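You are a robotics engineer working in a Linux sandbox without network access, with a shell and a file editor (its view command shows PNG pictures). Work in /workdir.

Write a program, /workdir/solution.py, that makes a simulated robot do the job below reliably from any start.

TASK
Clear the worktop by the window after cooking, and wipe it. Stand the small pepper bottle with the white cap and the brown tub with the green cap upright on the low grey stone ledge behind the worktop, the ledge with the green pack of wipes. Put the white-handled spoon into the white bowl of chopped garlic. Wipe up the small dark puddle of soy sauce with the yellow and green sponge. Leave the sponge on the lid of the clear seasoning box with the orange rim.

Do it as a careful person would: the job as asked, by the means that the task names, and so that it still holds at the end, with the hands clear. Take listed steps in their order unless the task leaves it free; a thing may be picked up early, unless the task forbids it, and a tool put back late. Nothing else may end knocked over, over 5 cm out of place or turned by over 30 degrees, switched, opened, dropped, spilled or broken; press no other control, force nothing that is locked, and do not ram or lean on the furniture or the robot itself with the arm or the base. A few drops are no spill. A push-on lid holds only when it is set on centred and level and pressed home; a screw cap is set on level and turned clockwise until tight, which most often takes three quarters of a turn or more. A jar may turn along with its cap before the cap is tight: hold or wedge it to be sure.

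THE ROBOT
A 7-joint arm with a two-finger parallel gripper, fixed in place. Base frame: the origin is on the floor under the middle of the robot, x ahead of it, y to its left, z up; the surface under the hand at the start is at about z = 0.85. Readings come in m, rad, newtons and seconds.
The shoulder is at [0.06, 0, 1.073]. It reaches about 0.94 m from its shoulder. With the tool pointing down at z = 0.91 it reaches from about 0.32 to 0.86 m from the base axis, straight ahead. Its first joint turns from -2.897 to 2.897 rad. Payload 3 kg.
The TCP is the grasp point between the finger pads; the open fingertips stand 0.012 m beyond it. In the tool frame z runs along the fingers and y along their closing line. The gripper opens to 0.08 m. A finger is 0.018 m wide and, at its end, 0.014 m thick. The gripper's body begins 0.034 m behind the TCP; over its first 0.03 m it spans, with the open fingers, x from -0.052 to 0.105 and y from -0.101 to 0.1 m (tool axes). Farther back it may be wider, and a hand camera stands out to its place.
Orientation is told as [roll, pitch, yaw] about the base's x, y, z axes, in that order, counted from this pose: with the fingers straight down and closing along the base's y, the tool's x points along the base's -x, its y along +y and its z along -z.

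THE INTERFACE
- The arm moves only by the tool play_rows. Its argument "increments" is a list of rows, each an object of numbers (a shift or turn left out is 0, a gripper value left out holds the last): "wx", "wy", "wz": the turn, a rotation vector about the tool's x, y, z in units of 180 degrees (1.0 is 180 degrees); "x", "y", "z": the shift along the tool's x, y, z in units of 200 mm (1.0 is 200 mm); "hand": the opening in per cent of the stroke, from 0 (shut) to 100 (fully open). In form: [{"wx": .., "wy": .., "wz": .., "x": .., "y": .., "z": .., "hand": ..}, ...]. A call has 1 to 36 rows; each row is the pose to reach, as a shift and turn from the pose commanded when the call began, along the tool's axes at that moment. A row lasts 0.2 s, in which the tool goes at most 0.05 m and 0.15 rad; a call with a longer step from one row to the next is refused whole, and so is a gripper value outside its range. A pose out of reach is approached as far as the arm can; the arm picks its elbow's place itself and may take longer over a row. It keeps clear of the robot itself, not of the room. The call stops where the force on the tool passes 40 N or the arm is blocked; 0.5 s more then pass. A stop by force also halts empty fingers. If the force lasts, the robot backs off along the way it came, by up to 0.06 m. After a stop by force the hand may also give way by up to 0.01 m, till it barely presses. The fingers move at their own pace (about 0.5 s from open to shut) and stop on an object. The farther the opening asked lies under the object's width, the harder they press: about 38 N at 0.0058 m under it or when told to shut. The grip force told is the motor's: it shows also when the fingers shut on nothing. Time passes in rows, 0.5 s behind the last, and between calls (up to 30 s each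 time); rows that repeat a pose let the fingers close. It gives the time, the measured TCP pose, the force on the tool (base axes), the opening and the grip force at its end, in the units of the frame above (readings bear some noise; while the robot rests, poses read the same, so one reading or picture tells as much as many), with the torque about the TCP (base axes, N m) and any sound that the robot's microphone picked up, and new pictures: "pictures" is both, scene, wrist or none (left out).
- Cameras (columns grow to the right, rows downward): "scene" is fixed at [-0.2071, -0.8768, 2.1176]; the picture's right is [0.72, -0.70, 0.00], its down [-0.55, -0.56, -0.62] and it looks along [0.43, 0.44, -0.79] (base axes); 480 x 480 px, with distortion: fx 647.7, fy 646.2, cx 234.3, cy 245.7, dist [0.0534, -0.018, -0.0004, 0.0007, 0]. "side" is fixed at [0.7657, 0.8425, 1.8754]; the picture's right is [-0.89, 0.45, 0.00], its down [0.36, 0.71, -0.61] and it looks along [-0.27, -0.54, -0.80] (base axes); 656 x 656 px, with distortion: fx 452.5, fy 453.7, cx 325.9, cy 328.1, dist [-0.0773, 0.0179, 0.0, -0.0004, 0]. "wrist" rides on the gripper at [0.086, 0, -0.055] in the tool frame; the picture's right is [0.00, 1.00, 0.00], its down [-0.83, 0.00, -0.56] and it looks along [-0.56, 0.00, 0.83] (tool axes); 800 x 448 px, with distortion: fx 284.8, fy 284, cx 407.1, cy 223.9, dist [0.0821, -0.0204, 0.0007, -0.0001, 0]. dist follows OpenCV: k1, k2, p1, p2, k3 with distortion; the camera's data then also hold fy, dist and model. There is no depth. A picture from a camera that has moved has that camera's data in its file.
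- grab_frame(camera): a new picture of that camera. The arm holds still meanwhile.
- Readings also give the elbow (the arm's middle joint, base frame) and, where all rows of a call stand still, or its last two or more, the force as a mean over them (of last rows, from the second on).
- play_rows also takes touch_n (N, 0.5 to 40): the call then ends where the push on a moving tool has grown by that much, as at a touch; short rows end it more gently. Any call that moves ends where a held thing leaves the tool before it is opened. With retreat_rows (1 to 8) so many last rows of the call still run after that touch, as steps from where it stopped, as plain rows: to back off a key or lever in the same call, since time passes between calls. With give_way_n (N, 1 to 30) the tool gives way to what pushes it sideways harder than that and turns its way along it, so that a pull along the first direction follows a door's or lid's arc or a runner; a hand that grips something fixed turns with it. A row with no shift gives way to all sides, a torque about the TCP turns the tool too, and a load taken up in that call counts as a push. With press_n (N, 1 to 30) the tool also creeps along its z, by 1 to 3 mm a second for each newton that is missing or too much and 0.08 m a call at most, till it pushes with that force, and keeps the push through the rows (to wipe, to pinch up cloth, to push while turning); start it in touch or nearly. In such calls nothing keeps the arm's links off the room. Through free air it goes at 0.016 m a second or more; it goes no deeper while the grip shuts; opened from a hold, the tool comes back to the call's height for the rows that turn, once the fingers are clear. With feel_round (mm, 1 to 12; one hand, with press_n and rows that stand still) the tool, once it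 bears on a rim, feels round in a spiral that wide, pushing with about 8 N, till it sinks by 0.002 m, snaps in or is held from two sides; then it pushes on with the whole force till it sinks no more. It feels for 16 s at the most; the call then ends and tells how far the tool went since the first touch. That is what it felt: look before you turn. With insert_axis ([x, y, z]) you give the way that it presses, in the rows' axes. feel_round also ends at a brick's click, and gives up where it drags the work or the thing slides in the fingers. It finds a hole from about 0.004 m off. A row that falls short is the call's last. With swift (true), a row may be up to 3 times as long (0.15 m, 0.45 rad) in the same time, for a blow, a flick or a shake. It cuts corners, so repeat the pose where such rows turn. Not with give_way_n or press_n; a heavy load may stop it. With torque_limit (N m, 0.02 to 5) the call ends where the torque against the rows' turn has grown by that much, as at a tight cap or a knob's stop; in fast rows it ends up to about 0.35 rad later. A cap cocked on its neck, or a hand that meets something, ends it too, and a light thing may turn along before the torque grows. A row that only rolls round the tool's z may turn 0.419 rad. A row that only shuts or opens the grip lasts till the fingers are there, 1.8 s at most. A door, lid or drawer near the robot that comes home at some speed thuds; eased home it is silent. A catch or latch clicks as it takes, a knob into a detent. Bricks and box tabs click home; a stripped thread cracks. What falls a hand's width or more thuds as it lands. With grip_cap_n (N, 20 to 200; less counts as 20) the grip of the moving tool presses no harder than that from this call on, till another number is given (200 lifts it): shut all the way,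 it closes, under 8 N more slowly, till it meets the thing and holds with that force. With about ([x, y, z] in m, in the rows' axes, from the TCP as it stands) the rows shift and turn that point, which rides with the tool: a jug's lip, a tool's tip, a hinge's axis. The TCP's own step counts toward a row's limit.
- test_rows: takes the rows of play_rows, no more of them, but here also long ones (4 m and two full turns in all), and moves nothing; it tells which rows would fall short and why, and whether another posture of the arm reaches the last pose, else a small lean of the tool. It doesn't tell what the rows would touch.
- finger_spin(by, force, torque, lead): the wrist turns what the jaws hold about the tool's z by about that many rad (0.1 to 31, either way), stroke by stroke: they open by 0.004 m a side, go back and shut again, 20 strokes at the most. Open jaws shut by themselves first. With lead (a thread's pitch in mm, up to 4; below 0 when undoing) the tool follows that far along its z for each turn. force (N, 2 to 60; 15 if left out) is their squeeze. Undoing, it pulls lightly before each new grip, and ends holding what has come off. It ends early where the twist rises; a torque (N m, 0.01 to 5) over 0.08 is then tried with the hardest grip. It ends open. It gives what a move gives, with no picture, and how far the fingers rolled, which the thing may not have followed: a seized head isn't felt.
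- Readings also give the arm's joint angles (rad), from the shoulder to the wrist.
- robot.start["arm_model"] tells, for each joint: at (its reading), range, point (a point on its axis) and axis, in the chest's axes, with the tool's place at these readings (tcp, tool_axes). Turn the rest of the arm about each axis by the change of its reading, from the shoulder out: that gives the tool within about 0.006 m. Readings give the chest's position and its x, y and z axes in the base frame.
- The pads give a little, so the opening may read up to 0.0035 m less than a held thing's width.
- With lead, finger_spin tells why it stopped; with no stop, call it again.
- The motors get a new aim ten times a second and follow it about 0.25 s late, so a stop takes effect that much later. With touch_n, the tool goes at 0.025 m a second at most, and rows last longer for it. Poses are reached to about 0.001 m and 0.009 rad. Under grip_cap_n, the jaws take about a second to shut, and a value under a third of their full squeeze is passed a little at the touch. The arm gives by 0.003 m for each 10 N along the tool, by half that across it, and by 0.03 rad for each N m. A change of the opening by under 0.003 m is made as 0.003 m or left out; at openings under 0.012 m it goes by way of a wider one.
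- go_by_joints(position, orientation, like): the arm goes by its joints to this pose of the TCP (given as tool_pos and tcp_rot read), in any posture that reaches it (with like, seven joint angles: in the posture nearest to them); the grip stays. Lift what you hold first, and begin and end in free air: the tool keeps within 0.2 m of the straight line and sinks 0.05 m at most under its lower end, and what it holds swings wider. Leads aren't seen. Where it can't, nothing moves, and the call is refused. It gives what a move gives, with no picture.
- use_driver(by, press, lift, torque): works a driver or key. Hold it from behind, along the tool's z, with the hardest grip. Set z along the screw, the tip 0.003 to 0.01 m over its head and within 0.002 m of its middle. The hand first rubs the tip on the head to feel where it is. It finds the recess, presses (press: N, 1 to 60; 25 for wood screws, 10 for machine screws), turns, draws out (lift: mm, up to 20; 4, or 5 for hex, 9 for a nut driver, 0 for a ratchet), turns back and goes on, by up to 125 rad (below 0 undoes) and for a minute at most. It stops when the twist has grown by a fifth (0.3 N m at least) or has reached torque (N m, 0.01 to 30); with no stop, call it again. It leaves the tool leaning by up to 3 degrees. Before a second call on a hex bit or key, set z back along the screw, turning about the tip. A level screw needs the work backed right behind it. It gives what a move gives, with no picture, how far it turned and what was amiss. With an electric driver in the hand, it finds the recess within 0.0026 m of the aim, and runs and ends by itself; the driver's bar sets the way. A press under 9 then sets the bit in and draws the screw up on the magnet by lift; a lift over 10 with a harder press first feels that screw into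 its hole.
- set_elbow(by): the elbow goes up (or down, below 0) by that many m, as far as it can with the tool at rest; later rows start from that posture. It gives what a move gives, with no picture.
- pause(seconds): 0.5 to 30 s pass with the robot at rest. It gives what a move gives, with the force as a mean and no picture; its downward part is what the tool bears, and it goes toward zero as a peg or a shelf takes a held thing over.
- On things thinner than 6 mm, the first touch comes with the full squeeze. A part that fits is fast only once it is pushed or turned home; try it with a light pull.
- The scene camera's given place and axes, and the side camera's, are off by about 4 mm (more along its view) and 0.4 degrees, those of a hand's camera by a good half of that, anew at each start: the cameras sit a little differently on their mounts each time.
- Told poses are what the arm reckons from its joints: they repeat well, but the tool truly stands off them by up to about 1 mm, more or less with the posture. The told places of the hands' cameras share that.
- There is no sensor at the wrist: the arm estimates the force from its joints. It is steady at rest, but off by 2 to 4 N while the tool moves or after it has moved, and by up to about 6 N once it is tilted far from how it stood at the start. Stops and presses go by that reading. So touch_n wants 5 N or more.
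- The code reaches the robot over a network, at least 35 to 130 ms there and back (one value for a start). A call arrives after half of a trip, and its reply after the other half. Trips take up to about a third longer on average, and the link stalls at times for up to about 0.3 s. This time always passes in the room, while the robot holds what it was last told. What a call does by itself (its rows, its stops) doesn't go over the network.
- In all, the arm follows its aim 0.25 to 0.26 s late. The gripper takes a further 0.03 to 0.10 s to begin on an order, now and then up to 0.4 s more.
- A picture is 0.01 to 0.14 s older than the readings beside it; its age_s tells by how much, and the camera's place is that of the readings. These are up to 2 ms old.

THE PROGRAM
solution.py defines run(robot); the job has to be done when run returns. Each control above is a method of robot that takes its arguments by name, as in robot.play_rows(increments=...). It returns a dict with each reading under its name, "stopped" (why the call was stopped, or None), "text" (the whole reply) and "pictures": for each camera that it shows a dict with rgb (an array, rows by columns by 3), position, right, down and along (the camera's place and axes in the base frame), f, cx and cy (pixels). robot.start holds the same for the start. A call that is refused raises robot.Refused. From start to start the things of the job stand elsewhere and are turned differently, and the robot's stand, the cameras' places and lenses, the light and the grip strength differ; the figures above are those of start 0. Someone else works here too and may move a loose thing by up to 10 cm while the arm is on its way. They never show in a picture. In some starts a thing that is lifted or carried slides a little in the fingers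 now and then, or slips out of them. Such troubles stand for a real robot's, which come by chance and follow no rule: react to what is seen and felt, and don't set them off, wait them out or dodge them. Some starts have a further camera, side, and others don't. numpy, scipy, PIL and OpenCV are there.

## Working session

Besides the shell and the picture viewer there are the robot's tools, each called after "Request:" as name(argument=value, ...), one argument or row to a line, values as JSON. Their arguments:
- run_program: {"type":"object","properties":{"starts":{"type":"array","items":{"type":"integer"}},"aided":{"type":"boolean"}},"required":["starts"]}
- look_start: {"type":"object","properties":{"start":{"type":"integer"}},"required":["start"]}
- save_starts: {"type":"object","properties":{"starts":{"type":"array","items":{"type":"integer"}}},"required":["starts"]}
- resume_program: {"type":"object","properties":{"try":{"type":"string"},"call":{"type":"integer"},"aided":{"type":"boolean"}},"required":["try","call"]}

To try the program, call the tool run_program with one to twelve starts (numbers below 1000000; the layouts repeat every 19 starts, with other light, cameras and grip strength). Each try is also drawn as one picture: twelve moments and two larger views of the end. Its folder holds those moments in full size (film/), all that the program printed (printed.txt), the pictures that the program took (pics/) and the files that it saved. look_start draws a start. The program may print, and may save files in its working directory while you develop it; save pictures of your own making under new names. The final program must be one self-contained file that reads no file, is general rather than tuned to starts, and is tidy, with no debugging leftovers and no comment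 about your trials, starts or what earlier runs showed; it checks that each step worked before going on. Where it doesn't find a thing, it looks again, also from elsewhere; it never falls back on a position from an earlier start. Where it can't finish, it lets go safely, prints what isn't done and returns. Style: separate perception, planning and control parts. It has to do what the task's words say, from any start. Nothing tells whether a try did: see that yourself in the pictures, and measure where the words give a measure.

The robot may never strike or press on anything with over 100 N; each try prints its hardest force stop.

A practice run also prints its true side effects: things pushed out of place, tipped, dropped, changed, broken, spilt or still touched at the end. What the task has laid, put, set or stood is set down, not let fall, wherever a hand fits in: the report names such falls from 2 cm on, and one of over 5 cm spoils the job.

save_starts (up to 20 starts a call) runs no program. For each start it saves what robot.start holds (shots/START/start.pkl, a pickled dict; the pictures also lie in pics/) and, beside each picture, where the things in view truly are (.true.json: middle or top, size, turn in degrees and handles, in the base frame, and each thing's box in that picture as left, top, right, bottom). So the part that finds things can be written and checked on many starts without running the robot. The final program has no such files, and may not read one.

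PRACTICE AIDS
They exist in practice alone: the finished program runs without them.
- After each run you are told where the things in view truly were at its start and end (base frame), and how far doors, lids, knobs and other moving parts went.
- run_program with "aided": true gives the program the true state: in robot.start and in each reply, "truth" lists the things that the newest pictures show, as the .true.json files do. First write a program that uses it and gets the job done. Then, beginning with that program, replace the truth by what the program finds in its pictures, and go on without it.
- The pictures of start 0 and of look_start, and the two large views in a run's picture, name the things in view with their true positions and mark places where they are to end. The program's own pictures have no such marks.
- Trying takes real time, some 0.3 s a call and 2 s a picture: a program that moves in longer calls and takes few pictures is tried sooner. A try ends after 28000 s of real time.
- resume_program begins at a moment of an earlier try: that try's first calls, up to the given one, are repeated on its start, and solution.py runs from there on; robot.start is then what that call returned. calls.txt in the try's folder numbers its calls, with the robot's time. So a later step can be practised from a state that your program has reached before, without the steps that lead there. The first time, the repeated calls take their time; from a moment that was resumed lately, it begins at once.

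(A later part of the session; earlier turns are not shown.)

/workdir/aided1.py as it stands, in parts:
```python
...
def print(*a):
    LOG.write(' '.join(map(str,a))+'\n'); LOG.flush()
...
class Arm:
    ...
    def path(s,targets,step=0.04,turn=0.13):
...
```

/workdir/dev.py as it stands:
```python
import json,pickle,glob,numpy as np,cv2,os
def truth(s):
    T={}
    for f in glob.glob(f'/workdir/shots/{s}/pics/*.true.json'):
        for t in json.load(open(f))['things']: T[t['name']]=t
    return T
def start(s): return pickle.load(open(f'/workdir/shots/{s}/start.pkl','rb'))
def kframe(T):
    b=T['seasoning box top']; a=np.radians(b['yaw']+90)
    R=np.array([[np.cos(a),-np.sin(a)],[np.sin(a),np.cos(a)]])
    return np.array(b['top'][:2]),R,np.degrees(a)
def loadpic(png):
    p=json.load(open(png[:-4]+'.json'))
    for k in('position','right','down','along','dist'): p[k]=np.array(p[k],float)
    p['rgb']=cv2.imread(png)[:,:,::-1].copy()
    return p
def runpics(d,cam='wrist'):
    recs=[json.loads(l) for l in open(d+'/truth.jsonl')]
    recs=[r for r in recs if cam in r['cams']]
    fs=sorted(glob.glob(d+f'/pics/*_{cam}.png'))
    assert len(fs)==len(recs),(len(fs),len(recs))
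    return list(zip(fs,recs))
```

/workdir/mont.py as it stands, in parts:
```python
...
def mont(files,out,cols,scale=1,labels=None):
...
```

View /workdir/runs/015_start59/film.png

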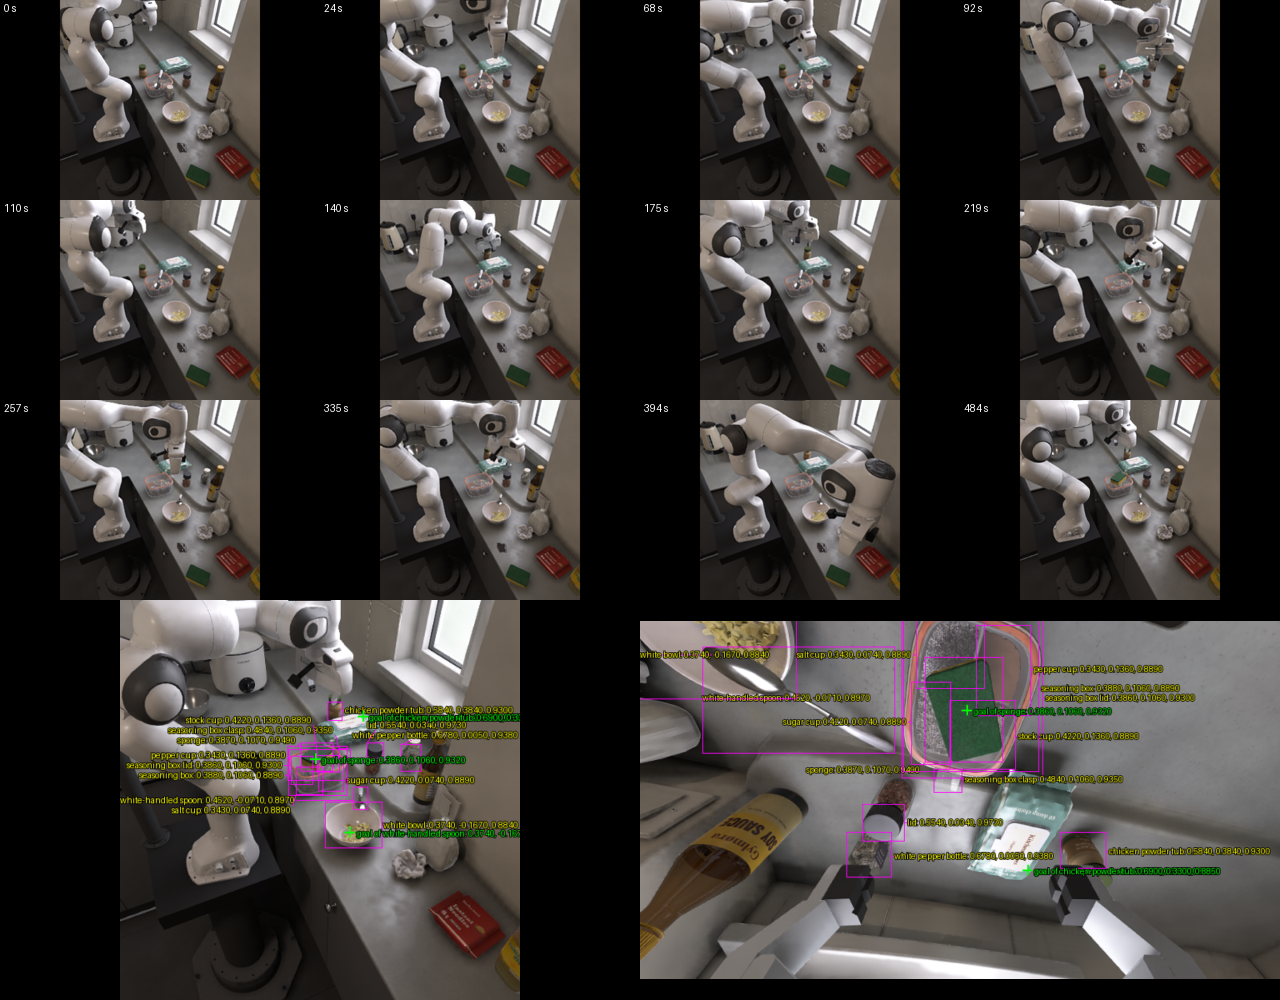

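```bash
cd /workdir && awk '$2!="" ' runs/015_start59/log.txt | grep -v "      q \|unwind" | sed -n '/attempt  <lambda>/,$p' | sed -n '18,112p' | cut -c7-200
```

```text
t 142.5 find_again tub S(0.585 0.382 0.978 y-44 p-0 s0.00) 0.030 -> S(0.586 0.383 0.978 y0 p0 s0.84)
t 142.5 attempt  <lambda> -> None P(0.585 0.382 1.065 y91 p-0 tw0.2) w0.0798 g0.1 F [-0.9  0.2  0.1] elb1.35
t 153.2 find bowl [ 0.372 -0.167] 0.170 -> S(0.372 -0.168 0.918 y0 p0 s0.91)
t 164.7 find spoon [0.399 0.119] 0.170 -> S(0.418 0.145 0.936 y236 p-0 s0.75)
t 164.7    clearance 0.035
t 164.7 plan_grasp  spoon -> P(0.418 0.145 0.946 y416 p0 tw-0.2)
t 176.6 find_again spoon S(0.418 0.145 0.936 y236 p-0 s0.75) -> S(0.421 0.149 0.934 y236 p0 s0.60)
t 176.6    clearance 0.035
t 176.6 plan_grasp  spoon 0.978 -> P(0.420 0.148 0.946 y416 p0 tw-0.2)
t 178.1 grip  0.036 -> None P(0.418 0.144 1.022 y56 p-0 tw-0.2) w0.0360 g0.1 F [-0.8 -0.4  1.3] elb1.39
t 180.9 lower  P(0.420 0.148 0.946 y416 p0 tw-0.2) -> False P(0.421 0.147 0.947 y55 p0 tw-0.2) w0.0360 g0.0 F [-0.6  0.7  0.4] elb1.40
t 182.1 grip  0.000 -> None P(0.421 0.147 0.947 y55 p0 tw-0.2) w0.0140 g34.8 F [-0.7  0.5  0.5] elb1.40
t 182.1 plan_carrying_height   P(0.421 0.147 0.947 y55 p0 tw-0.2) P(0.408 -0.251 1.068 y30 p0 tw0.4) -> 1.068
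t 189.8 find_again bowl S(0.372 -0.168 0.918 y0 p0 s0.91) 0.130 -> S(0.374 -0.170 0.918 y0 p0 s0.33)
t 189.8    clearance 0.068
t 189.8 plan_spoon_in_bowl   -> P(0.415 -0.099 0.935 y60 p-19 tw0.5)
t 189.8 plan_carrying_height   P(0.408 -0.251 1.068 y30 p0 tw0.4) P(0.415 -0.099 0.985 y60 p-19 tw0.5) -> 1.068
t 192.2   STOP stopped in row 7: the held thing left the tool; the commanded pose is now the measured one P(0.415 -0.100 1.069 y60 p-19 tw0.5)
t 192.2   WIDTH 0.0140 > 0.0000 g27.3 P(0.415 -0.100 1.069 y60 p-19 tw0.5)
t 192.2   SOUND heard: thud
t 193.4 grip  0.036 -> None P(0.415 -0.100 1.069 y60 p-19 tw0.5) w0.0360 g0.0 F [-0.5  0.6  1. ] elb1.38
t 195.0 let_go  -> None P(0.415 -0.100 1.165 y60 p-19 tw0.5) w0.0360 g0.1 F [-0.5  0.1 -0.5] elb1.37
t 201.1 find bowl [ 0.374 -0.17 ] 0.170 -> S(0.372 -0.167 0.918 y0 p0 s0.75)
t 209.6 find spoon [ 0.417 -0.097] 0.170 -> S(0.453 -0.062 0.885 y235 p-33 s0.69)
t 209.6    clearance 0.011
t 209.6 plan_grasp  spoon -> P(0.453 -0.062 0.899 y415 p0 tw0.3)
t 222.3 find_again spoon S(0.453 -0.062 0.885 y235 p-33 s0.69) -> S(0.454 -0.066 0.890 y236 p-33 s0.56)
t 222.3    clearance 0.013
t 222.3 plan_grasp  spoon 0.957 -> P(0.455 -0.063 0.899 y416 p0 tw0.4)
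t 223.5 grip  0.036 -> None P(0.454 -0.062 0.971 y55 p-0 tw0.3) w0.0360 g0.0 F [-0.6  0.1  1.2] elb1.40
t 226.2 lower  P(0.455 -0.063 0.899 y416 p0 tw0.4) -> False P(0.456 -0.064 0.899 y56 p0 tw0.4) w0.0360 g0.1 F [-0.6  0.4  0.3] elb1.40
t 227.4 grip  0.000 -> None P(0.455 -0.064 0.899 y56 p0 tw0.4) w0.0115 g35.0 F [-0.7  0.5  0.3] elb1.40
t 227.4 plan_carrying_height   P(0.455 -0.064 0.899 y56 p0 tw0.4) P(0.408 -0.250 1.068 y30 p0 tw0.4) -> 1.068
t 233.0 find_again bowl S(0.372 -0.167 0.918 y0 p0 s0.75) 0.130 -> None
t 233.0 plan_carrying_height   P(0.408 -0.250 1.068 y30 p0 tw0.4) P(0.362 -0.257 1.068 y0 p0 tw-0.1) -> 1.068
t 234.9 find_again bowl S(0.372 -0.167 0.918 y0 p0 s0.75) 0.130 -> None
t 234.9 plan_carrying_height   P(0.362 -0.258 1.068 y0 p-0 tw-0.1) P(0.408 -0.084 1.068 y330 p0 tw-1.1) -> 1.068
t 237.4 find_again bowl S(0.372 -0.167 0.918 y0 p0 s0.75) 0.130 -> None
t 237.4 plan_carrying_height   P(0.409 -0.084 1.068 y-30 p-0 tw-1.1) P(0.455 -0.063 0.940 y416 p0 tw0.4) -> 1.068
t 246.6 lower  P(0.455 -0.063 0.894 y416 p0 tw0.4) -> True P(0.456 -0.063 0.899 y56 p0 tw0.4) w0.0115 g35.1 F [-0.9  0.8 -0.4] elb1.40
t 247.8 grip  0.036 -> None P(0.456 -0.063 0.899 y56 p0 tw0.4) w0.0357 g0.2 F [-1.   0.8 -0.4] elb1.40
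t 251.5 grip  0.036 -> None P(0.456 -0.064 1.014 y56 p-0 tw0.4) w0.0357 g0.1 F [-1.2  1.5 -1.2] elb1.40
t 253.7 let_go  -> None P(0.455 -0.064 1.165 y56 p-0 tw0.4) w0.0357 g0.1 F [-1.1  0.3  0. ] elb1.39
t 259.9 find bowl [ 0.372 -0.167] 0.170 -> S(0.372 -0.167 0.918 y0 p0 s0.75)
t 265.9 find spoon [ 0.442 -0.084] 0.170 -> S(0.467 -0.047 0.879 y235 p-26 s0.72)
t 265.9    clearance -0.002
t 265.9 plan_grasp  spoon -> P(0.467 -0.047 0.886 y415 p0 tw0.3)
t 279.9 find_again spoon S(0.467 -0.047 0.879 y235 p-26 s0.72) -> S(0.468 -0.046 0.879 y235 p-26 s0.55)
t 279.9    clearance -0.003
t 279.9 plan_grasp  spoon 0.951 -> P(0.468 -0.046 0.886 y415 p0 tw0.3)
t 281.1 grip  0.036 -> None P(0.468 -0.046 0.964 y54 p-1 tw0.3) w0.0357 g0.0 F [-0.7  0.9 -0.8] elb1.40
t 284.0 lower  P(0.468 -0.046 0.886 y415 p0 tw0.3) -> False P(0.469 -0.046 0.887 y55 p0 tw0.3) w0.0357 g0.1 F [-0.4  0.8  1.2] elb1.39
t 285.3 grip  0.000 -> None P(0.469 -0.046 0.887 y55 p0 tw0.3) w0.0136 g34.9 F [-0.2  0.5 -0.5] elb1.39
t 285.3 plan_carrying_height   P(0.469 -0.046 0.887 y55 p0 tw0.3) P(0.408 -0.250 1.068 y30 p0 tw0.4) -> 1.068
t 290.0 find_again bowl S(0.372 -0.167 0.918 y0 p0 s0.75) 0.130 -> None
t 290.0 plan_carrying_height   P(0.409 -0.250 1.067 y30 p0 tw0.4) P(0.362 -0.257 1.068 y0 p0 tw-0.1) -> 1.068
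t 292.0 find_again bowl S(0.372 -0.167 0.918 y0 p0 s0.75) 0.130 -> None
t 292.0 plan_carrying_height   P(0.362 -0.257 1.068 y0 p-0 tw-0.1) P(0.408 -0.084 1.068 y330 p0 tw-1.1) -> 1.068
t 294.5 find_again bowl S(0.372 -0.167 0.918 y0 p0 s0.75) 0.130 -> None
t 294.5 plan_carrying_height   P(0.409 -0.084 1.067 y-30 p0 tw-1.1) P(0.468 -0.046 0.926 y415 p0 tw0.3) -> 1.067
t 303.8 lower  P(0.468 -0.046 0.881 y415 p0 tw0.3) -> True P(0.469 -0.047 0.886 y55 p0 tw0.3) w0.0136 g34.7 F [-1.  -0.1  2.2] elb1.39
t 304.8 grip  0.036 -> None P(0.468 -0.046 0.886 y55 p1 tw0.3) w0.0364 g0.1 F [-1.2 -0.1  1.4] elb1.39
t 308.4 grip  0.036 -> None P(0.469 -0.047 1.001 y55 p-0 tw0.3) w0.0364 g0.0 F [-1.   0.5  0. ] elb1.40
t 310.9 let_go  -> None P(0.468 -0.046 1.165 y55 p-0 tw0.3) w0.0364 g0.1 F [-0.9 -0.4 -0.1] elb1.39
t 316.9 find bowl [ 0.372 -0.167] 0.170 -> S(0.372 -0.167 0.918 y0 p0 s0.74)
t 323.4 find spoon [ 0.453 -0.068] 0.170 -> S(0.470 -0.045 0.875 y236 p-25 s0.70)
t 323.4    clearance -0.004
t 323.4 plan_grasp  spoon -> P(0.470 -0.045 0.882 y416 p0 tw0.3)
t 338.1 find_again spoon S(0.470 -0.045 0.875 y236 p-25 s0.70) -> S(0.471 -0.045 0.882 y237 p-28 s0.51)
t 338.1    clearance -0.006
t 338.1 plan_grasp  spoon 0.967 -> P(0.474 -0.041 0.882 y417 p0 tw0.3)
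t 339.4 grip  0.036 -> None P(0.470 -0.043 0.960 y55 p0 tw0.3) w0.0364 g0.0 F [-0.2  0.5  0. ] elb1.40
t 342.4 lower  P(0.474 -0.041 0.882 y417 p0 tw0.3) -> False P(0.473 -0.041 0.883 y57 p0 tw0.3) w0.0364 g0.1 F [0.3 0.7 2.4] elb1.39
t 343.6 grip  0.000 -> None P(0.473 -0.041 0.883 y57 p0 tw0.3) w0.0000 g24.0 F [0.  1.  1.8] elb1.39
t 344.8 grip  0.036 -> None P(0.473 -0.041 0.883 y57 p0 tw0.3) w0.0360 g0.1 F [0.6 1.3 1.4] elb1.39
t 348.4 let_go  -> None P(0.472 -0.042 1.165 y57 p-0 tw0.3) w0.0360 g0.1 F [-1.1 -0.2 -1.1] elb1.39
t 354.6 find bowl [ 0.372 -0.167] 0.170 -> S(0.372 -0.167 0.918 y0 p0 s0.74)
t 363.1 find spoon [ 0.459 -0.064] 0.170 -> S(0.472 -0.038 0.873 y239 p-24 s0.67)
t 363.1    clearance -0.006
t 363.1 plan_grasp  spoon -> P(0.472 -0.038 0.880 y419 p0 tw0.3)
t 377.5 find_again spoon S(0.472 -0.038 0.873 y239 p-24 s0.67) -> S(0.473 -0.039 0.882 y240 p-32 s0.56)
t 377.5   !! plan_grasp there is no room for the hand
t 378.8 grip  0.036 -> None P(0.472 -0.038 0.958 y59 p0 tw0.3) w0.0360 g0.1 F [0.1 0.6 0.5] elb1.40
t 381.6 let_go  -> None P(0.471 -0.039 1.165 y59 p0 tw0.3) w0.0360 g0.0 F [-0.3  1.3 -0.7] elb1.39
t 381.6 attempt  put_spoon_in_bowl -> there is no room for the hand P(0.471 -0.039 1.165 y59 p0 tw0.3) w0.0360 g0.0 F [-0.3  1.3 -0.7] elb1.39
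t 395.1 find sponge [ 0.295 -0.514] 0.170 -> S(0.296 -0.516 0.882 y127 p0 s0.88)
t 395.1    clearance 0.040
t 395.1 plan_grasp  sponge -> P(0.296 -0.516 0.873 y307 p0 tw-0.6)
t 401.4 find_again sponge S(0.296 -0.516 0.882 y127 p0 s0.88) -> S(0.295 -0.516 0.882 y127 p0 s0.82)
t 401.4    clearance 0.040
t 401.4 plan_grasp  sponge -0.925 -> P(0.295 -0.516 0.873 y307 p0 tw-0.6)
t 403.1 grip  0.080 -> None P(0.296 -0.517 0.967 y-53 p-0 tw-0.6) w0.0798 g0.1 F [-1.2 -0.2  0.1] elb1.37
t 406.8 lower  P(0.295 -0.516 0.873 y307 p0 tw-0.6) -> False P(0.295 -0.516 0.873 y-53 p-0 tw-0.6) w0.0798 g0.0 F [-0.3  0.9  1.5] elb1.34
t 408.2 grip  0.037 -> None P(0.295 -0.516 0.873 y-53 p0 tw-0.6) w0.0388 g7.5 F [-0.4  0.5  3.1] elb1.34
t 408.2 plan_wipe   -> [P(0.310 -0.423 0.873 y61 p0 tw1.3) P(0.307 -0.303 0.873 y61 p0 tw1.2) P(0.317 -0.302 0.873 y61 p0 tw1.2) P(0.320 -0.422 0.873 y61 p0 tw1.3)]
```

```bash
cd /workdir && grep -v "      q " runs/015_start48/log.txt | grep "wipe\|stain\|puddle\|lower" | cut -c7-230 | tail -36; cat parts/p3_spoon.py
```

```text
t 165.4 lower  P(0.325 0.261 0.946 y152 p0 tw1.1) -> False P(0.325 0.261 0.947 y153 p0 tw1.1) w0.0361 g0.0 F [ 1.1 -1.   1.6] elb1.40
t 179.9 lower  P(0.387 -0.082 0.936 y105 p8 tw1.3) -> False P(0.388 -0.083 0.936 y105 p8 tw1.3) w0.0148 g27.3 F [ 1.5 -1.   0.5] elb1.39
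t 211.2 lower  P(0.265 -0.458 0.873 y352 p0 tw0.2) -> False P(0.265 -0.459 0.873 y-8 p-0 tw0.2) w0.0794 g0.1 F [-0.3 -0.5  0.4] elb1.37
t 213.3 plan_wipe   -> [P(0.296 -0.160 0.873 y62 p0 tw0.9) P(0.262 -0.274 0.873 y62 p0 tw1.2) P(0.272 -0.273 0.873 y62 p0 tw1.2) P(0.300 -0.154 0.873 y62 p0 tw0.9)]
t 224.6 lower  P(0.296 -0.160 0.861 y62 p0 tw0.9) -> True P(0.297 -0.160 0.873 y61 p0 tw0.9) w0.0357 g8.7 F [-0.4 -0.3  1.3] elb1.37
t 254.2 stain_left Puddle[ 0.26  -0.204] n518 -> 0.125
t 254.2 plan_wipe   -> [P(0.296 -0.160 0.873 y62 p0 tw0.9) P(0.262 -0.274 0.873 y62 p0 tw1.2) P(0.272 -0.273 0.873 y62 p0 tw1.2) P(0.300 -0.154 0.873 y62 p0 tw0.9)]
t 260.3 lower  P(0.296 -0.160 0.861 y62 p0 tw0.9) -> True P(0.296 -0.160 0.871 y61 p0 tw0.9) w0.0353 g8.7 F [0.8 0.  1.8] elb1.38
t 289.9 stain_left Puddle[ 0.26  -0.204] n518 -> 0.087
t 289.9 plan_wipe   -> [P(0.296 -0.160 0.873 y62 p0 tw0.9) P(0.262 -0.274 0.873 y62 p0 tw1.2) P(0.272 -0.273 0.873 y62 p0 tw1.2) P(0.300 -0.154 0.873 y62 p0 tw0.9)]
t 295.7 lower  P(0.296 -0.160 0.861 y62 p0 tw0.9) -> True P(0.296 -0.160 0.870 y61 p0 tw0.9) w0.0357 g8.5 F [ 1.3 -0.4  2.1] elb1.38
t 325.2 stain_left Puddle[ 0.26  -0.204] n518 -> 0.096
t 325.2 plan_wipe   -> [P(0.296 -0.160 0.873 y62 p0 tw0.9) P(0.262 -0.274 0.873 y62 p0 tw1.2) P(0.272 -0.273 0.873 y62 p0 tw1.2) P(0.300 -0.154 0.873 y62 p0 tw0.9)]
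t 331.2 lower  P(0.296 -0.160 0.861 y62 p0 tw0.9) -> True P(0.297 -0.159 0.870 y62 p-0 tw0.9) w0.0357 g9.1 F [ 0.6 -0.6  1.9] elb1.38
t 360.6 stain_left Puddle[ 0.26  -0.204] n518 -> 0.093
t 368.7 lower  P(0.265 -0.458 0.868 y352 p0 tw0.2) -> False P(0.266 -0.457 0.868 y-9 p0 tw0.2) w0.0357 g9.3 F [ 0.6 -0.3  2.4] elb1.36
t 400.5 lower  P(0.266 -0.461 0.873 y352 p0 tw0.2) -> False P(0.266 -0.462 0.872 y-9 p-0 tw0.2) w0.0802 g0.1 F [ 1.   0.7 -0.4] elb1.36
t 402.6 plan_wipe   -> [P(0.296 -0.160 0.873 y62 p0 tw0.9) P(0.262 -0.274 0.873 y62 p0 tw1.2) P(0.272 -0.273 0.873 y62 p0 tw1.2) P(0.300 -0.154 0.873 y62 p0 tw0.9)]
t 414.0 lower  P(0.296 -0.160 0.861 y62 p0 tw0.9) -> True P(0.297 -0.160 0.872 y61 p-0 tw0.9) w0.0384 g8.4 F [-0.4  0.5  1.6] elb1.38
t 443.6 stain_left Puddle[ 0.26  -0.204] n518 -> 0.082
t 443.6 plan_wipe   -> [P(0.296 -0.160 0.873 y62 p0 tw0.9) P(0.262 -0.274 0.873 y62 p0 tw1.2) P(0.272 -0.273 0.873 y62 p0 tw1.2) P(0.300 -0.154 0.873 y62 p0 tw0.9)]
t 449.6 lower  P(0.296 -0.160 0.861 y62 p0 tw0.9) -> True P(0.296 -0.160 0.870 y62 p-0 tw0.9) w0.0380 g8.0 F [ 0.5 -0.3  1.2] elb1.38
t 477.9 stain_left Puddle[ 0.26  -0.204] n518 -> 0.079
t 477.9 plan_wipe   -> [P(0.296 -0.160 0.873 y62 p0 tw0.9) P(0.262 -0.274 0.873 y62 p0 tw1.2) P(0.272 -0.273 0.873 y62 p0 tw1.2) P(0.300 -0.154 0.873 y62 p0 tw0.9)]
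t 483.9 lower  P(0.296 -0.160 0.861 y62 p0 tw0.9) -> True P(0.297 -0.160 0.869 y62 p0 tw0.9) w0.0384 g8.5 F [0.  0.7 2.3] elb1.38
t 513.3 stain_left Puddle[ 0.26  -0.204] n518 -> 0.080
t 513.3 plan_wipe   -> [P(0.296 -0.160 0.873 y62 p0 tw0.9) P(0.262 -0.274 0.873 y62 p0 tw1.2) P(0.272 -0.273 0.873 y62 p0 tw1.2) P(0.300 -0.154 0.873 y62 p0 tw0.9)]
t 519.3 lower  P(0.296 -0.160 0.861 y62 p0 tw0.9) -> True P(0.297 -0.160 0.869 y62 p0 tw0.9) w0.0384 g7.7 F [ 0.6 -0.4  2.1] elb1.38
t 548.6 stain_left Puddle[ 0.26  -0.204] n518 -> 0.078
t 556.7 lower  P(0.266 -0.461 0.868 y352 p0 tw0.2) -> False P(0.266 -0.461 0.869 y-8 p-0 tw0.2) w0.0384 g8.1 F [-0.1 -0.7  3.2] elb1.36
t 584.7 lower  P(0.265 -0.464 0.873 y352 p0 tw0.2) -> False P(0.265 -0.464 0.873 y-9 p0 tw0.2) w0.0798 g0.0 F [ 0.7 -0.2  0.4] elb1.36
t 587.4 plan_wipe   -> [P(0.296 -0.160 0.873 y62 p0 tw0.9) P(0.262 -0.274 0.873 y62 p0 tw1.2) P(0.272 -0.273 0.873 y62 p0 tw1.2) P(0.300 -0.154 0.873 y62 p0 tw0.9)]
t 598.8 lower  P(0.296 -0.160 0.861 y62 p0 tw0.9) -> True P(0.297 -0.160 0.872 y62 p-0 tw0.9) w0.0384 g8.0 F [ 0.9 -0.5  2.7] elb1.38
t 628.2 stain_left Puddle[ 0.26  -0.204] n518 -> 0.042
t 628.2 attempt  wipe_puddle -> None P(0.283 -0.178 1.029 y62 p-0 tw1.0) w0.0380 g7.2 F [ 1.4 -0.7 -0.7] elb1.34
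t 644.8 lower  P(0.336 0.256 0.943 y30 p0 tw-1.0) -> True P(0.337 0.257 0.953 y30 p-0 tw-1.0) w0.0384 g8.1 F [-0.4  0.   2.1] elb1.40

def spoon_scores(views, poses, blur):
    """How well the spoon's outline and white handle fit the views, for rows of x, y, z, yaw and pitch."""
    rims = [at_height(HANDLE, 0.0), at_height(SCOOP, 0.005)]
    along = np.concatenate([np.roll(rim, 1, 0) - np.roll(rim, -1, 0) for rim in rims])
    along *= blur / np.linalg.norm(along, axis=1, keepdims=True)
    rim, across = np.concatenate(rims), np.cross(along, UP)
    model = np.concatenate([rim + across, rim - across, rim + along, rim - along, at_height(HANDLE_FACE, 0.003)])
    turns = Rotation.from_euler("yz", poses[:, [4, 3]]).as_matrix()
    points = poses[:, None, :3] + model @ turns.transpose(0, 2, 1)
    cuts = len(rim) * np.arange(1, 5)
    total, weight = 0.07, 0.2
    for view in views:
        colour, seen = view.sample(points)
        outer, inner, ahead, behind, face = np.split(colour, cuts, axis=1)
        over, lengthwise = (((a - b) ** 2).sum(-1) for a, b in ((outer, inner), (ahead, behind)))
        fit = np.hstack([(over - lengthwise) / (over + lengthwise + 0.1 ** 2), white(*np.moveaxis(face, -1, 0))])
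        seen = np.hstack([seen[:, :len(rim)], seen[:, cuts[-1]:]])
        total, weight = total + fit * seen, weight + seen
    handle, scoop, face = (part.mean(1) for part in np.split(total / weight, [len(HANDLE), len(rim)], axis=1))
    return (0.65 * handle + 0.35 * scoop) * (0.5 + 0.5 * face)


def fit_spoon(views, guess):
    """Improves a guess of the spoon's pose by drawing ever more poses like the best ones so far."""
    random = np.random.default_rng(0)
    mean, covariance = np.r_[guess.point, guess.yaw, guess.pitch], np.diag([0.004, 0.004, 0.005, 0.06, 0.13]) ** 2
    for blur in np.geomspace(0.003, 0.0012, 14):
        poses = random.multivariate_normal(mean, covariance, 250)
        best = poses[np.argsort(spoon_scores(views, poses, blur))[-25:]]
        covariance = 0.35 * covariance + 0.65 * (best - mean).T @ (best - mean) / len(best)
        mean = best.mean(axis=0)
    return Sighting(mean[:3], mean[3], spoon_scores(views, mean[None], 0.0015)[0], mean[4])


def fits_on_level(views, shape, centre, reach, z):
    """A few poses of the shape with its top near height z: matched roughly, then fitted closely."""
    if shape is SPOON:
        matches = best_matches(views, shape, z, centre, reach, 0.002, np.arange(48) * np.pi / 24, count=2, arcs=2)
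        flipped = [replace(m, point=m.place([2 * HANDLE[:, 0].mean(), 0]), yaw=m.yaw + np.pi) for m in matches]
        return [fit_spoon(views, replace(match, pitch=0.1)) for match in matches + flipped]
    yaws = np.arange(0, shape.period, np.pi / 18) if shape.period else np.zeros(1)
    spread = np.radians(np.arange(-7.5, 8, 1.5)) if shape.period else np.zeros(1)
    cell = min(0.003, np.ptp(shape.border, axis=0).min() / 20)
    return [fine for rough in best_matches(views, shape, z, centre, reach, cell, yaws, count=3)
            for fine in best_matches(views, shape, z, rough.xy, 0.008, 0.001, rough.yaw + spread, arcs=5)]


def best_fit(fits, shape):
    return max((fit for fit in fits if fit.score >= shape.least_score), key=lambda fit: fit.score, default=None)


def find(views, shape, centre, reach):
    """The thing of this shape within reach of the centre, or None."""
    return best_fit([fit for level in shape.levels
                     for fit in fits_on_level(views, shape, centre, reach, level + shape.height)], shape)


def find_again(views, shape, expected, reach=0.03):
    """The thing near where it is expected, or None."""
    fits = ([fit_spoon(views, expected)] if shape is SPOON
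            else fits_on_level(views, shape, expected.xy, reach, expected.point[2]))
    return best_fit([fit for fit in fits if np.linalg.norm(fit.point - expected.point) <= reach], shape)
```

```bash
cd /workdir && cat mont.py; python - <<'E'
from dv import *
for d,ts in (('runs/015_start59',(189.8,233.0,234.9,237.4,209.6,222.3)),('runs/015_start48',(254.2,360.6,628.2))):
    rp=runpics(d); 
    print([(i,os.path.basename(f),round(r['t'],1)) for i,(f,r) in enumerate(rp) if min(abs(r['t']-t) for t in ts)<0.15])
E
cat parts/p2_match.py | sed -n 1,166p
```

```text
import sys,cv2,numpy as np
def mont(files,out,cols,scale=1,labels=None):
    ims=[cv2.imread(f) if isinstance(f,str) else f for f in files]
    h=max(i.shape[0] for i in ims);w=max(i.shape[1] for i in ims)
    rows=(len(ims)+cols-1)//cols
    M=np.zeros((rows*h,cols*w,3),np.uint8)
    for k,i in enumerate(ims):
        i=i.copy()
        cv2.putText(i,str(labels[k] if labels else k),(5,20),0,0.7,(0,255,255),2)
        M[k//cols*h:k//cols*h+i.shape[0],k%cols*w:k%cols*w+i.shape[1]]=i
    if scale!=1: M=cv2.resize(M,None,fx=scale,fy=scale,interpolation=cv2.INTER_AREA if scale<1 else cv2.INTER_CUBIC)
    cv2.imwrite(out,M)

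def white(light, red, blue):
    return ramp(light, -0.15, 0.2) * ramp(np.hypot(red, blue), 0.22, 0.12)


def cream(light, red, blue):
    return white(light, red, blue) * ramp(blue - red, 0.14, 0.06)


def olive(light, red, blue):
    return ramp(red, 0.0, -0.05) * ramp(red, -0.3, -0.2) * ramp(blue - red, 0.02, -0.05)


def green(light, red, blue):
    return ramp(red, -0.1, -0.22) * ramp(blue, -0.05, -0.15)


def teal(light, red, blue):
    return ramp(red, -0.04, -0.12) * ramp(blue, -0.16, -0.1)


def orange(light, red, blue):
    return ramp(red, 0.06, 0.22) * ramp(red, 0.8, 0.6) * ramp(blue, -0.28, -0.18)


def not_orange(light, red, blue):
    return 1 - orange(light, red, blue)


def garlic(light, red, blue):
    return 0.5 + 1.5 * ramp(blue, -0.1, -0.2) * ramp(light, -0.4, -0.1)


def outline(length, width, corner, count=160):
    """Points evenly spread round a rectangle with rounded corners."""
    angles = (np.arange(64) + 0.5) * np.pi / 32
    rays = np.stack([np.cos(angles), np.sin(angles)], -1)
    points = np.sign(rays) * [length / 2 - corner, width / 2 - corner] + corner * rays
    points = np.vstack([points, points[:1]])
    way = np.r_[0, np.cumsum(np.linalg.norm(np.diff(points, axis=0), axis=1))]
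    steps = np.linspace(0, way[-1], count, endpoint=False)
    return np.stack([np.interp(steps, way, axis) for axis in points.T], -1)


def circle(diameter, count=160):
    return outline(diameter, diameter, diameter / 2, count)


def filled(border):
    return np.concatenate([border * np.sqrt(share) for share in np.linspace(0.05, 0.8, 8)])


@dataclass(frozen=True, eq=False)
class Shape:
    """How the top of a thing looks from above."""
    name: str
    height: float       # of the top over what the thing stands on
    levels: tuple       # what it may stand on
    border: np.ndarray  # where the top's edge runs
    body: np.ndarray    # the outline of the whole thing
    colours: tuple      # pairs of a colour test and the points that should pass it
    period: float       # the turn after which it looks the same; 0 for round things
    least_score: float


PEPPER = Shape("pepper bottle", 0.109, (WORKTOP, LEDGE), circle(0.039), circle(0.06),
               ((cream, filled(circle(0.039))),), 0, 0.38)
TUB = Shape("tub", 0.093, (WORKTOP, LEDGE), circle(0.047), circle(0.056),
            ((olive, filled(circle(0.047))),), 0, 0.3)
BOWL = Shape("bowl", 0.068, (WORKTOP,), circle(0.157), circle(0.16),
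             ((white, circle(0.146)), (garlic, filled(circle(0.13)))), 0, 0.25)
SPONGE = Shape("sponge", 0.032, (WORKTOP, LID), outline(0.09, 0.06, 0.008), outline(0.09, 0.06, 0.008),
               ((green, filled(outline(0.09, 0.06, 0.008))),), np.pi, 0.3)
BOX = Shape("seasoning box", 0.08, (WORKTOP,), outline(0.171, 0.137, 0.042), outline(0.176, 0.141, 0.042),
            ((orange, outline(0.164, 0.13, 0.04)), (not_orange, outline(0.19, 0.156, 0.05))), np.pi, 0.22)
WIPES = Shape("pack of wipes", 0.055, (LEDGE,), outline(0.21, 0.105, 0.01), outline(0.22, 0.11, 0.01),
              ((teal, outline(0.19, 0.085, 0.01)),), np.pi, 0.25)

# The spoon is described from its grasp point on the handle, with x towards its tip.
SPOON_TIP = 0.15
HANDLE = outline(0.091, 0.017, 0.006, 60) + [-0.0145, 0]
HANDLE[:, 1] *= np.interp(HANDLE[:, 0], [-0.025, 0.031], [1, 0.65])
HANDLE_FACE = np.array([(x, y) for x in np.r_[-0.055:-0.03:0.004, 0.01:0.028:0.004] for y in (-0.003, 0, 0.003)])
SCOOP = circle(0.038, 30) * [1.72, 1] + [0.118, 0]
SPOON = Shape("spoon", 0.007, (LID, WORKTOP + BOWL.height, LEDGE, WORKTOP), HANDLE, np.vstack([HANDLE, SCOOP]),
              ((white, HANDLE_FACE),), 2 * np.pi, 0.4)


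@dataclass(frozen=True)
class Sighting:
    point: np.ndarray   # the middle of the top, or the spoon's grasp point
    yaw: float
    score: float
    pitch: float = 0.0  # by which the spoon's tip is lower

    @property
    def xy(self):
        return self.point[:2]

    def place(self, points):
        """Where points of the shape lie."""
        return self.point + Rotation.from_euler("yz", [self.pitch, self.yaw]).apply(at_height(points, 0.0))


def edge_field(colour, cell):
    """The direction of edges as a doubled angle, of length 1 where they are clear and 0 where there are none."""
    smooth = cv2.GaussianBlur(colour, (0, 0), max(0.7, 0.001 / cell))
    dx, dy = (cv2.Sobel(smooth, -1, *order, scale=1 / (8 * cell)) for order in ((1, 0), (0, 1)))
    gains = np.float32([[1, 2, 2]])
    xx, yy, xy = (cv2.transform(product, gains) for product in (dx * dx, dy * dy, dx * dy))
    strength = xx + yy + 12.0 ** 2
    return [(xx - yy) / strength, 2 * xy / strength]


def evidence(views, grid, z, tests):
    """The edges, the doubt and the outcome of each colour test on a level plane, averaged over the views."""
    weights = np.full(grid.size[::-1], 0.1, np.float32)
    total = np.float32([0, 0] + [0.35] * (1 + len(tests)))[:, None, None] * weights
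    for view in views:
        colour, weight = view.warp(grid, z)
        x, y, width, height = cv2.boundingRect((weight > 0).astype(np.uint8))
        if min(width, height) > 2:
            part = np.s_[y:y + height, x:x + width]
            fields = edge_field(colour[part], grid.cell) + [0] + [test(*cv2.split(colour[part])) for test in tests]
            for layer, field in zip(total, fields):
                layer[part] += field * weight[part]
            weights += weight
    return total / weights


def mean_at(field, offsets, cell, factors=1.0):
    """For every cell, the mean of the field at these offsets from it."""
    cells = np.round(offsets / cell).astype(int)
    half = np.abs(cells).max()
    kernel = np.zeros((2 * half + 1, 2 * half + 1), np.float32)
    np.add.at(kernel, (cells[:, 1] + half, cells[:, 0] + half), factors / len(cells))
    return cv2.filter2D(field, -1, kernel, borderType=cv2.BORDER_CONSTANT)


def score_map(fields, shape, cell, yaw, arcs):
    """How well the shape fits at every cell; each of so many arcs of its border has to show as an edge."""
    border = turned(shape.border, yaw)
    along = np.roll(border, 1, 0) - np.roll(border, -1, 0)
    normal = 2 * np.arctan2(along[:, 0], -along[:, 1])
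    score = 1.0
    for points, angles in zip(np.array_split(border, arcs), np.array_split(normal, arcs)):
        edge = sum(mean_at(field, points, cell, factors)
                   for field, factors in zip(fields, (np.cos(angles), np.sin(angles), 1.0)))
        score = score * np.maximum(edge, 0.02) ** (1 / arcs)
    for field, (_, points) in zip(fields[3:], shape.colours):
        score *= np.clip(mean_at(field, turned(points, yaw), cell), 0, 1)
    return score


def best_matches(views, shape, z, centre, reach, cell, yaws, count=1, arcs=1):
    """The places within reach of the centre where the shape fits best, each with its best turn."""
    grid = Grid(centre, reach + np.linalg.norm(shape.border, axis=1).max() + 0.015, cell)
    fields = evidence(views, grid, z, [test for test, _ in shape.colours])
    scores = np.array([score_map(fields, shape, cell, yaw, arcs) for yaw in yaws])
    best = scores.max(axis=0)
    rows, columns = np.nonzero((best == ndimage.maximum_filter(best, 7)) & (best > 0.005))
    places = grid.place(rows, columns)
    order = [i for i in np.argsort(-best[rows, columns]) if np.linalg.norm(places[i] - centre) <= reach]
    return [Sighting(at_height(places[i], z), yaws[scores[:, rows[i], columns[i]].argmax()], best[rows[i], columns[i]])
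            for i in order[:count]]
Traceback (most recent call last):
  File "<stdin>", line 3, in <module>
  File "/workdir/dev.py", line 21, in runpics
    assert len(fs)==len(recs),(len(fs),len(recs))
           ^^^^^^^^^^^^^^^^^^
AssertionError: (77, 76)
```

```bash
cd /workdir && cat dev.py; ls runs/015_start59/pics | head -8; ls runs/015_start59/pics | tail -4;  cat parts/p1_view.py parts/p4_scene.py
```

```text
import json,pickle,glob,numpy as np,cv2,os
def truth(s):
    T={}
    for f in glob.glob(f'/workdir/shots/{s}/pics/*.true.json'):
        for t in json.load(open(f))['things']: T[t['name']]=t
    return T
def start(s): return pickle.load(open(f'/workdir/shots/{s}/start.pkl','rb'))
def kframe(T):
    b=T['seasoning box top']; a=np.radians(b['yaw']+90)
    R=np.array([[np.cos(a),-np.sin(a)],[np.sin(a),np.cos(a)]])
    return np.array(b['top'][:2]),R,np.degrees(a)
def loadpic(png):
    p=json.load(open(png[:-4]+'.json'))
    for k in('position','right','down','along','dist'): p[k]=np.array(p[k],float)
    p['rgb']=cv2.imread(png)[:,:,::-1].copy()
    return p
def runpics(d,cam='wrist'):
    recs=[json.loads(l) for l in open(d+'/truth.jsonl')]
    recs=[r for r in recs if cam in r['cams']]
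    fs=sorted(glob.glob(d+f'/pics/*_{cam}.png'))
    assert len(fs)==len(recs),(len(fs),len(recs))
    return list(zip(fs,recs))
000_scene.json
000_scene.png
000_side.json
000_side.png
000_wrist.json
000_wrist.png
008_wrist.json
008_wrist.png
326_wrist.json
326_wrist.png
328_wrist.json
328_wrist.png

# ======================================================================================== perception

class View:
    """A picture freed of distortion and colour cast, as log brightness, redness and blueness."""

    def __init__(self, picture):
        self.position = np.array(picture["position"], float)
        self.axes = np.array([picture["right"], picture["down"], picture["along"]], float)
        self.lens = np.array([[picture["f"], 0, picture["cx"]],
                              [0, picture.get("fy", picture["f"]), picture["cy"]], [0, 0, 1.0]])
        rgb = np.asarray(picture["rgb"], np.float32)
        self.size = rgb.shape[1::-1]
        distortion = np.array(picture.get("dist", np.zeros(5)), float)
        maps = cv2.initUndistortRectifyMap(self.lens, distortion, None, self.lens, self.size, cv2.CV_32FC1)
        self.seen = cv2.remap(np.ones(rgb.shape[:2], np.uint8), *maps, cv2.INTER_NEAREST)
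        r, g, b = cv2.split(np.log(np.maximum(cv2.remap(rgb, *maps, cv2.INTER_CUBIC,
                                                        borderMode=cv2.BORDER_REPLICATE), 0) + 12))
        colour = cv2.merge([(r + g + b) / 3, r - g, b - g])
        sample = colour[::4, ::4][self.seen[::4, ::4] > 0]
        self.colour = colour - np.median(sample[sample[:, 0] >= np.median(sample[:, 0])], axis=0)

    def project(self, points):
        pixels = (np.asarray(points) - self.position) @ (self.lens @ self.axes).T
        return pixels[..., :2] / np.maximum(pixels[..., 2:], 1e-3)

    def in_line(self, point, z):
        """The point at height z that shows at the same pixel as this one."""
        ray = point - self.position
        return self.position + ray * (z - self.position[2]) / ray[2]

    def hide(self, points):
        """Takes what lies behind the hull of these points out of the picture."""
        hull = cv2.convexHull(np.clip(self.project(points), -4000, 4000).astype(np.int32))
        cv2.fillConvexPoly(self.seen, hull, 0)

    def sample(self, points):
        """The colour at points given as rows by columns by 3, and whether each is in sight."""
        pixels = self.project(points).astype(np.float32)
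        return (cv2.remap(self.colour, pixels, None, cv2.INTER_LINEAR, borderMode=cv2.BORDER_REPLICATE),
                cv2.remap(self.seen, pixels, None, cv2.INTER_NEAREST))

    def warp(self, grid, z):
        """The level plane at height z seen from above, and the weight of each of its cells."""
        plane = np.column_stack([[grid.cell, 0, 0], [0, grid.cell, 0], at_height(grid.corner, z) - self.position])
        homography = self.lens @ self.axes @ plane
        colour = cv2.warpPerspective(self.colour, homography, grid.size, borderMode=cv2.BORDER_REPLICATE,
                                     flags=cv2.INTER_LINEAR | cv2.WARP_INVERSE_MAP)
        seen = cv2.warpPerspective(self.seen, homography, grid.size, flags=cv2.INTER_NEAREST | cv2.WARP_INVERSE_MAP)
        columns, rows = np.ogrid[:grid.size[0], :grid.size[1]]
        depth = (homography[2, 0] * columns + homography[2, 1] * rows + homography[2, 2]).T
        offset = (plane[0, 2] + grid.cell * columns) ** 2 + (plane[1, 2] + grid.cell * rows) ** 2
        steepness = plane[2, 2] ** 2 / (plane[2, 2] ** 2 + offset.T)
        weight = cv2.erode(seen, np.ones((5, 5), np.uint8)) * (depth > 0.02) * ramp(steepness, 0.15, 0.7)
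        return colour, weight.astype(np.float32)


class Grid:
    """A square of cells on a level plane; columns go along x and rows along y."""

    def __init__(self, centre, reach, cell):
        half = int(reach / cell)
        self.cell = cell
        self.size = (2 * half + 1, 2 * half + 1)
        self.corner = np.asarray(centre, float)[:2] - half * cell

    def place(self, row, column):
        return self.corner + self.cell * np.stack([column, row], -1)

    def index(self, xy):
        return np.moveaxis((np.asarray(xy) - self.corner)[..., ::-1] / self.cell, -1, 0)


@dataclass(frozen=True)
class Ledge:
    edge: np.ndarray  # the point of its front edge that lies nearest to the wipes
    yaw: float        # of the way from that edge onto the ledge


@dataclass(frozen=True)
class Puddle:
    xy: np.ndarray
    cells: np.ndarray


def mosaic(views, grid, z):
    """The mean colour of a level plane over the views, and where it is in sight."""
    colours, weights = zip(*(view.warp(grid, z) for view in views))
    weight = sum(weights)
    return sum(c * w[..., None] for c, w in zip(colours, weights)) / (weight[..., None] + 1e-6), weight > 0.05


def find_ledge(views, wipes):
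    """The ledge that the wipes lie on, by the long dark band that its shaded front makes."""
    grid = Grid(wipes.xy, 0.5, 0.003)
    colour, seen = mosaic(views, grid, LEDGE)
    light = np.where(seen, colour[..., 0], np.nan)
    depths = np.arange(-0.26, 0.1, 0.004)
    lines = np.stack(np.meshgrid(depths, np.arange(-0.4, 0.4, 0.005)), -1)
    best, ledge = 0.25, None
    for yaw in bearing(wipes.xy) + np.radians(np.arange(-75, 75)):
        strip = ndimage.map_coordinates(light, grid.index(wipes.xy + turned(lines, yaw)), order=1, cval=np.nan)
        band = np.minimum(strip[:, :-18], strip[:, 18:]) - strip[:, 12:-6]
        share = np.nan_to_num(ramp(band, 0.05, 0.45) * (band < 0.9)).mean(axis=0)
        if share.max() > best:
            best, ledge = share.max(), Ledge(wipes.xy + (depths[12 + share.argmax()] + 0.012) * heading(yaw), yaw)
    return ledge


def find_puddle(views, centre, reach):
    """The small dark patch that lies flat and alone on the worktop, or None."""
    grid = Grid(centre, reach, 0.002)
    colour, seen = mosaic(views, grid, WORKTOP)
    seen = ndimage.binary_erosion(seen)
    light, red, blue = cv2.split(colour)
    background = cv2.morphologyEx(light, cv2.MORPH_CLOSE, np.ones((45, 45), np.uint8))
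    patches, _ = ndimage.label(ndimage.binary_opening(seen & (light < background - 0.4), iterations=3))
    sharpness = np.hypot(*evidence(views, grid, WORKTOP, [])[:2])
    best, puddle = 0.3, None
    for label in np.nonzero(np.abs(np.bincount(patches.ravel()) * grid.cell ** 2 - 0.0035) < 0.003)[0]:
        away = ndimage.distance_transform_edt(patches != label) * grid.cell
        inside, border, ring = away == 0, away == grid.cell, (away > 0.008) & (away < 0.025)
        stone = np.percentile(light[ring], 10)
        tint = np.hypot(np.median(red[inside]) - 0.1, np.median(blue[inside]))
        score = (sharpness[border].mean() * ramp(stone - np.median(light[inside]), 0.1, 0.6)
                 * ramp(stone, -1.0, -0.6) * ramp(tint, 0.35, 0.2) * seen[away < 0.025].all())
        if score > best:
            cells = grid.place(*np.nonzero(inside))
            best, puddle = score, Puddle(cells.mean(axis=0), cells)
    return puddle


def stain_left(views, puddle):
    """How much darker than the stone round it the worst part of the puddle's place is; None if out of sight."""
    grid = Grid(puddle.xy, 0.08, 0.002)
    colour, seen = mosaic(views, grid, WORKTOP)
    places = grid.place(*np.indices(seen.shape))
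    away = cKDTree(puddle.cells).query(places)[0]
    inside, ring = away < 0.004, seen & (away > 0.008) & (away < 0.025)
    if not seen[inside].all():
        return None
    x, y = np.moveaxis(places - puddle.xy, -1, 0)
    terms = np.stack([np.ones_like(x), x, y, x * x, x * y, y * y], -1)
    stone = terms @ np.linalg.lstsq(terms[ring], colour[..., 0][ring], rcond=None)[0]
    return float(ndimage.gaussian_filter(stone - colour[..., 0], 2.5)[inside].max())


def stereo_points(view, others):
    """Points of the scene in one view, from the depth at which the other views match it best."""
    def texture(source):
        light = cv2.pyrDown(source.colour[..., 0] - 0.5 * source.colour[..., 2])
        return (light - cv2.GaussianBlur(light, (0, 0), 2.5)) * cv2.erode(source.seen, np.ones((9, 9)))[::2, ::2]

    def local(image):
        return cv2.blur(image, (5, 5))

    halve = np.diag([0.5, 0.5, 1.0])
    to_ray = np.linalg.inv(halve @ view.lens @ view.axes)
    own = texture(view)
    own_spread = local(own * own) + 1e-4
    depths = 1 / np.linspace(1 / 0.13, 1 / 0.8, 140)
    first, second = np.zeros((2, len(depths), *own.shape), np.float32)
    for other in others:
        source, to_pixel = texture(other), halve @ other.lens @ other.axes
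        for k, depth in enumerate(depths):
            homography = to_pixel @ (to_ray + np.outer(view.position - other.position, [0, 0, 1 / depth]))
            warped = cv2.warpPerspective(source, homography, own.shape[::-1],
                                         flags=cv2.INTER_LINEAR | cv2.WARP_INVERSE_MAP)
            match = local(own * warped) / np.sqrt(own_spread * (local(warped * warped) + 1e-4))
            second[k] = np.maximum(second[k], np.minimum(first[k], match))
            first[k] = np.maximum(first[k], match)
    match = (first + second) / 2
    layer, best = match.argmax(axis=0), match.max(axis=0)
    rival = np.where(np.abs(np.arange(len(depths))[:, None, None] - layer) > 5, match, 0).max(axis=0)
    rows, columns = np.nonzero((best > 0.75) & (rival < best - 0.12) & (layer > 0) & (layer < len(depths) - 1))
    rays = np.stack([columns, rows, np.ones_like(rows)], -1) @ to_ray.T
    return view.position + rays * depths[layer[rows, columns], None]


def measure_clutter(views):
    """Points on top of whatever stands on the worktop, kept where two views agree on them."""
    clouds = [stereo_points(view, views[max(0, i - 2):i] + views[i + 1:i + 3]) for i, view in enumerate(views)]
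    kept = []
    for i, cloud in enumerate(clouds):
        distances = cKDTree(np.concatenate(clouds[:i] + clouds[i + 1:])).query(cloud, k=4, distance_upper_bound=0.01)[0]
        kept.append(cloud[(distances[:, -1] < 0.006) & (cloud[:, 2] > WORKTOP + 0.02)])
    points = np.unique(np.round(np.concatenate(kept) / 0.004), axis=0) * 0.004
    points = points[cKDTree(points).query_ball_point(points, 0.012, return_length=True) >= 10]
    tree = cKDTree(points)
    _, lumps = connected_components(tree.sparse_distance_matrix(tree, 0.009), directed=False)
    points = points[np.bincount(lumps, minlength=1)[lumps] >= 60][::-1]
    tops = points[np.unique(points[:, :2], axis=0, return_index=True)[1]] - STEREO_NOISE * UP
    tops[tops[:, 2] > WORKTOP + 0.16, 2] = TALLEST  # thin necks of bottles escape the stereo
    return tops[tops[:, 2] > WORKTOP + 0.025]
```

```bash
cd /workdir && python - <<'E'
s=open('dev.py').read()
s=s.replace("    assert len(fs)==len(recs)","    if len(fs)==len(recs)+1: fs=fs[1:]\n    assert len(fs)==len(recs)")
open('dev.py','w').write(s)
E
python - <<'E'
from dv import *
fs=[];lb=[]
for d,ts in (('runs/015_start59',(189.8,233.0,234.9,237.4,222.3)),('runs/015_start48',(360.6,))):
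    rp=runpics(d)
    for i,(f,r) in enumerate(rp):
        if min(abs(r['t']-t) for t in ts)<0.15: fs.append(f); lb.append('%s %d t%.0f'%(d[-2:],i,r['t']))
mont(fs,'v/a.png',2,0.9,lb)
E
```

```text
(no output)
```

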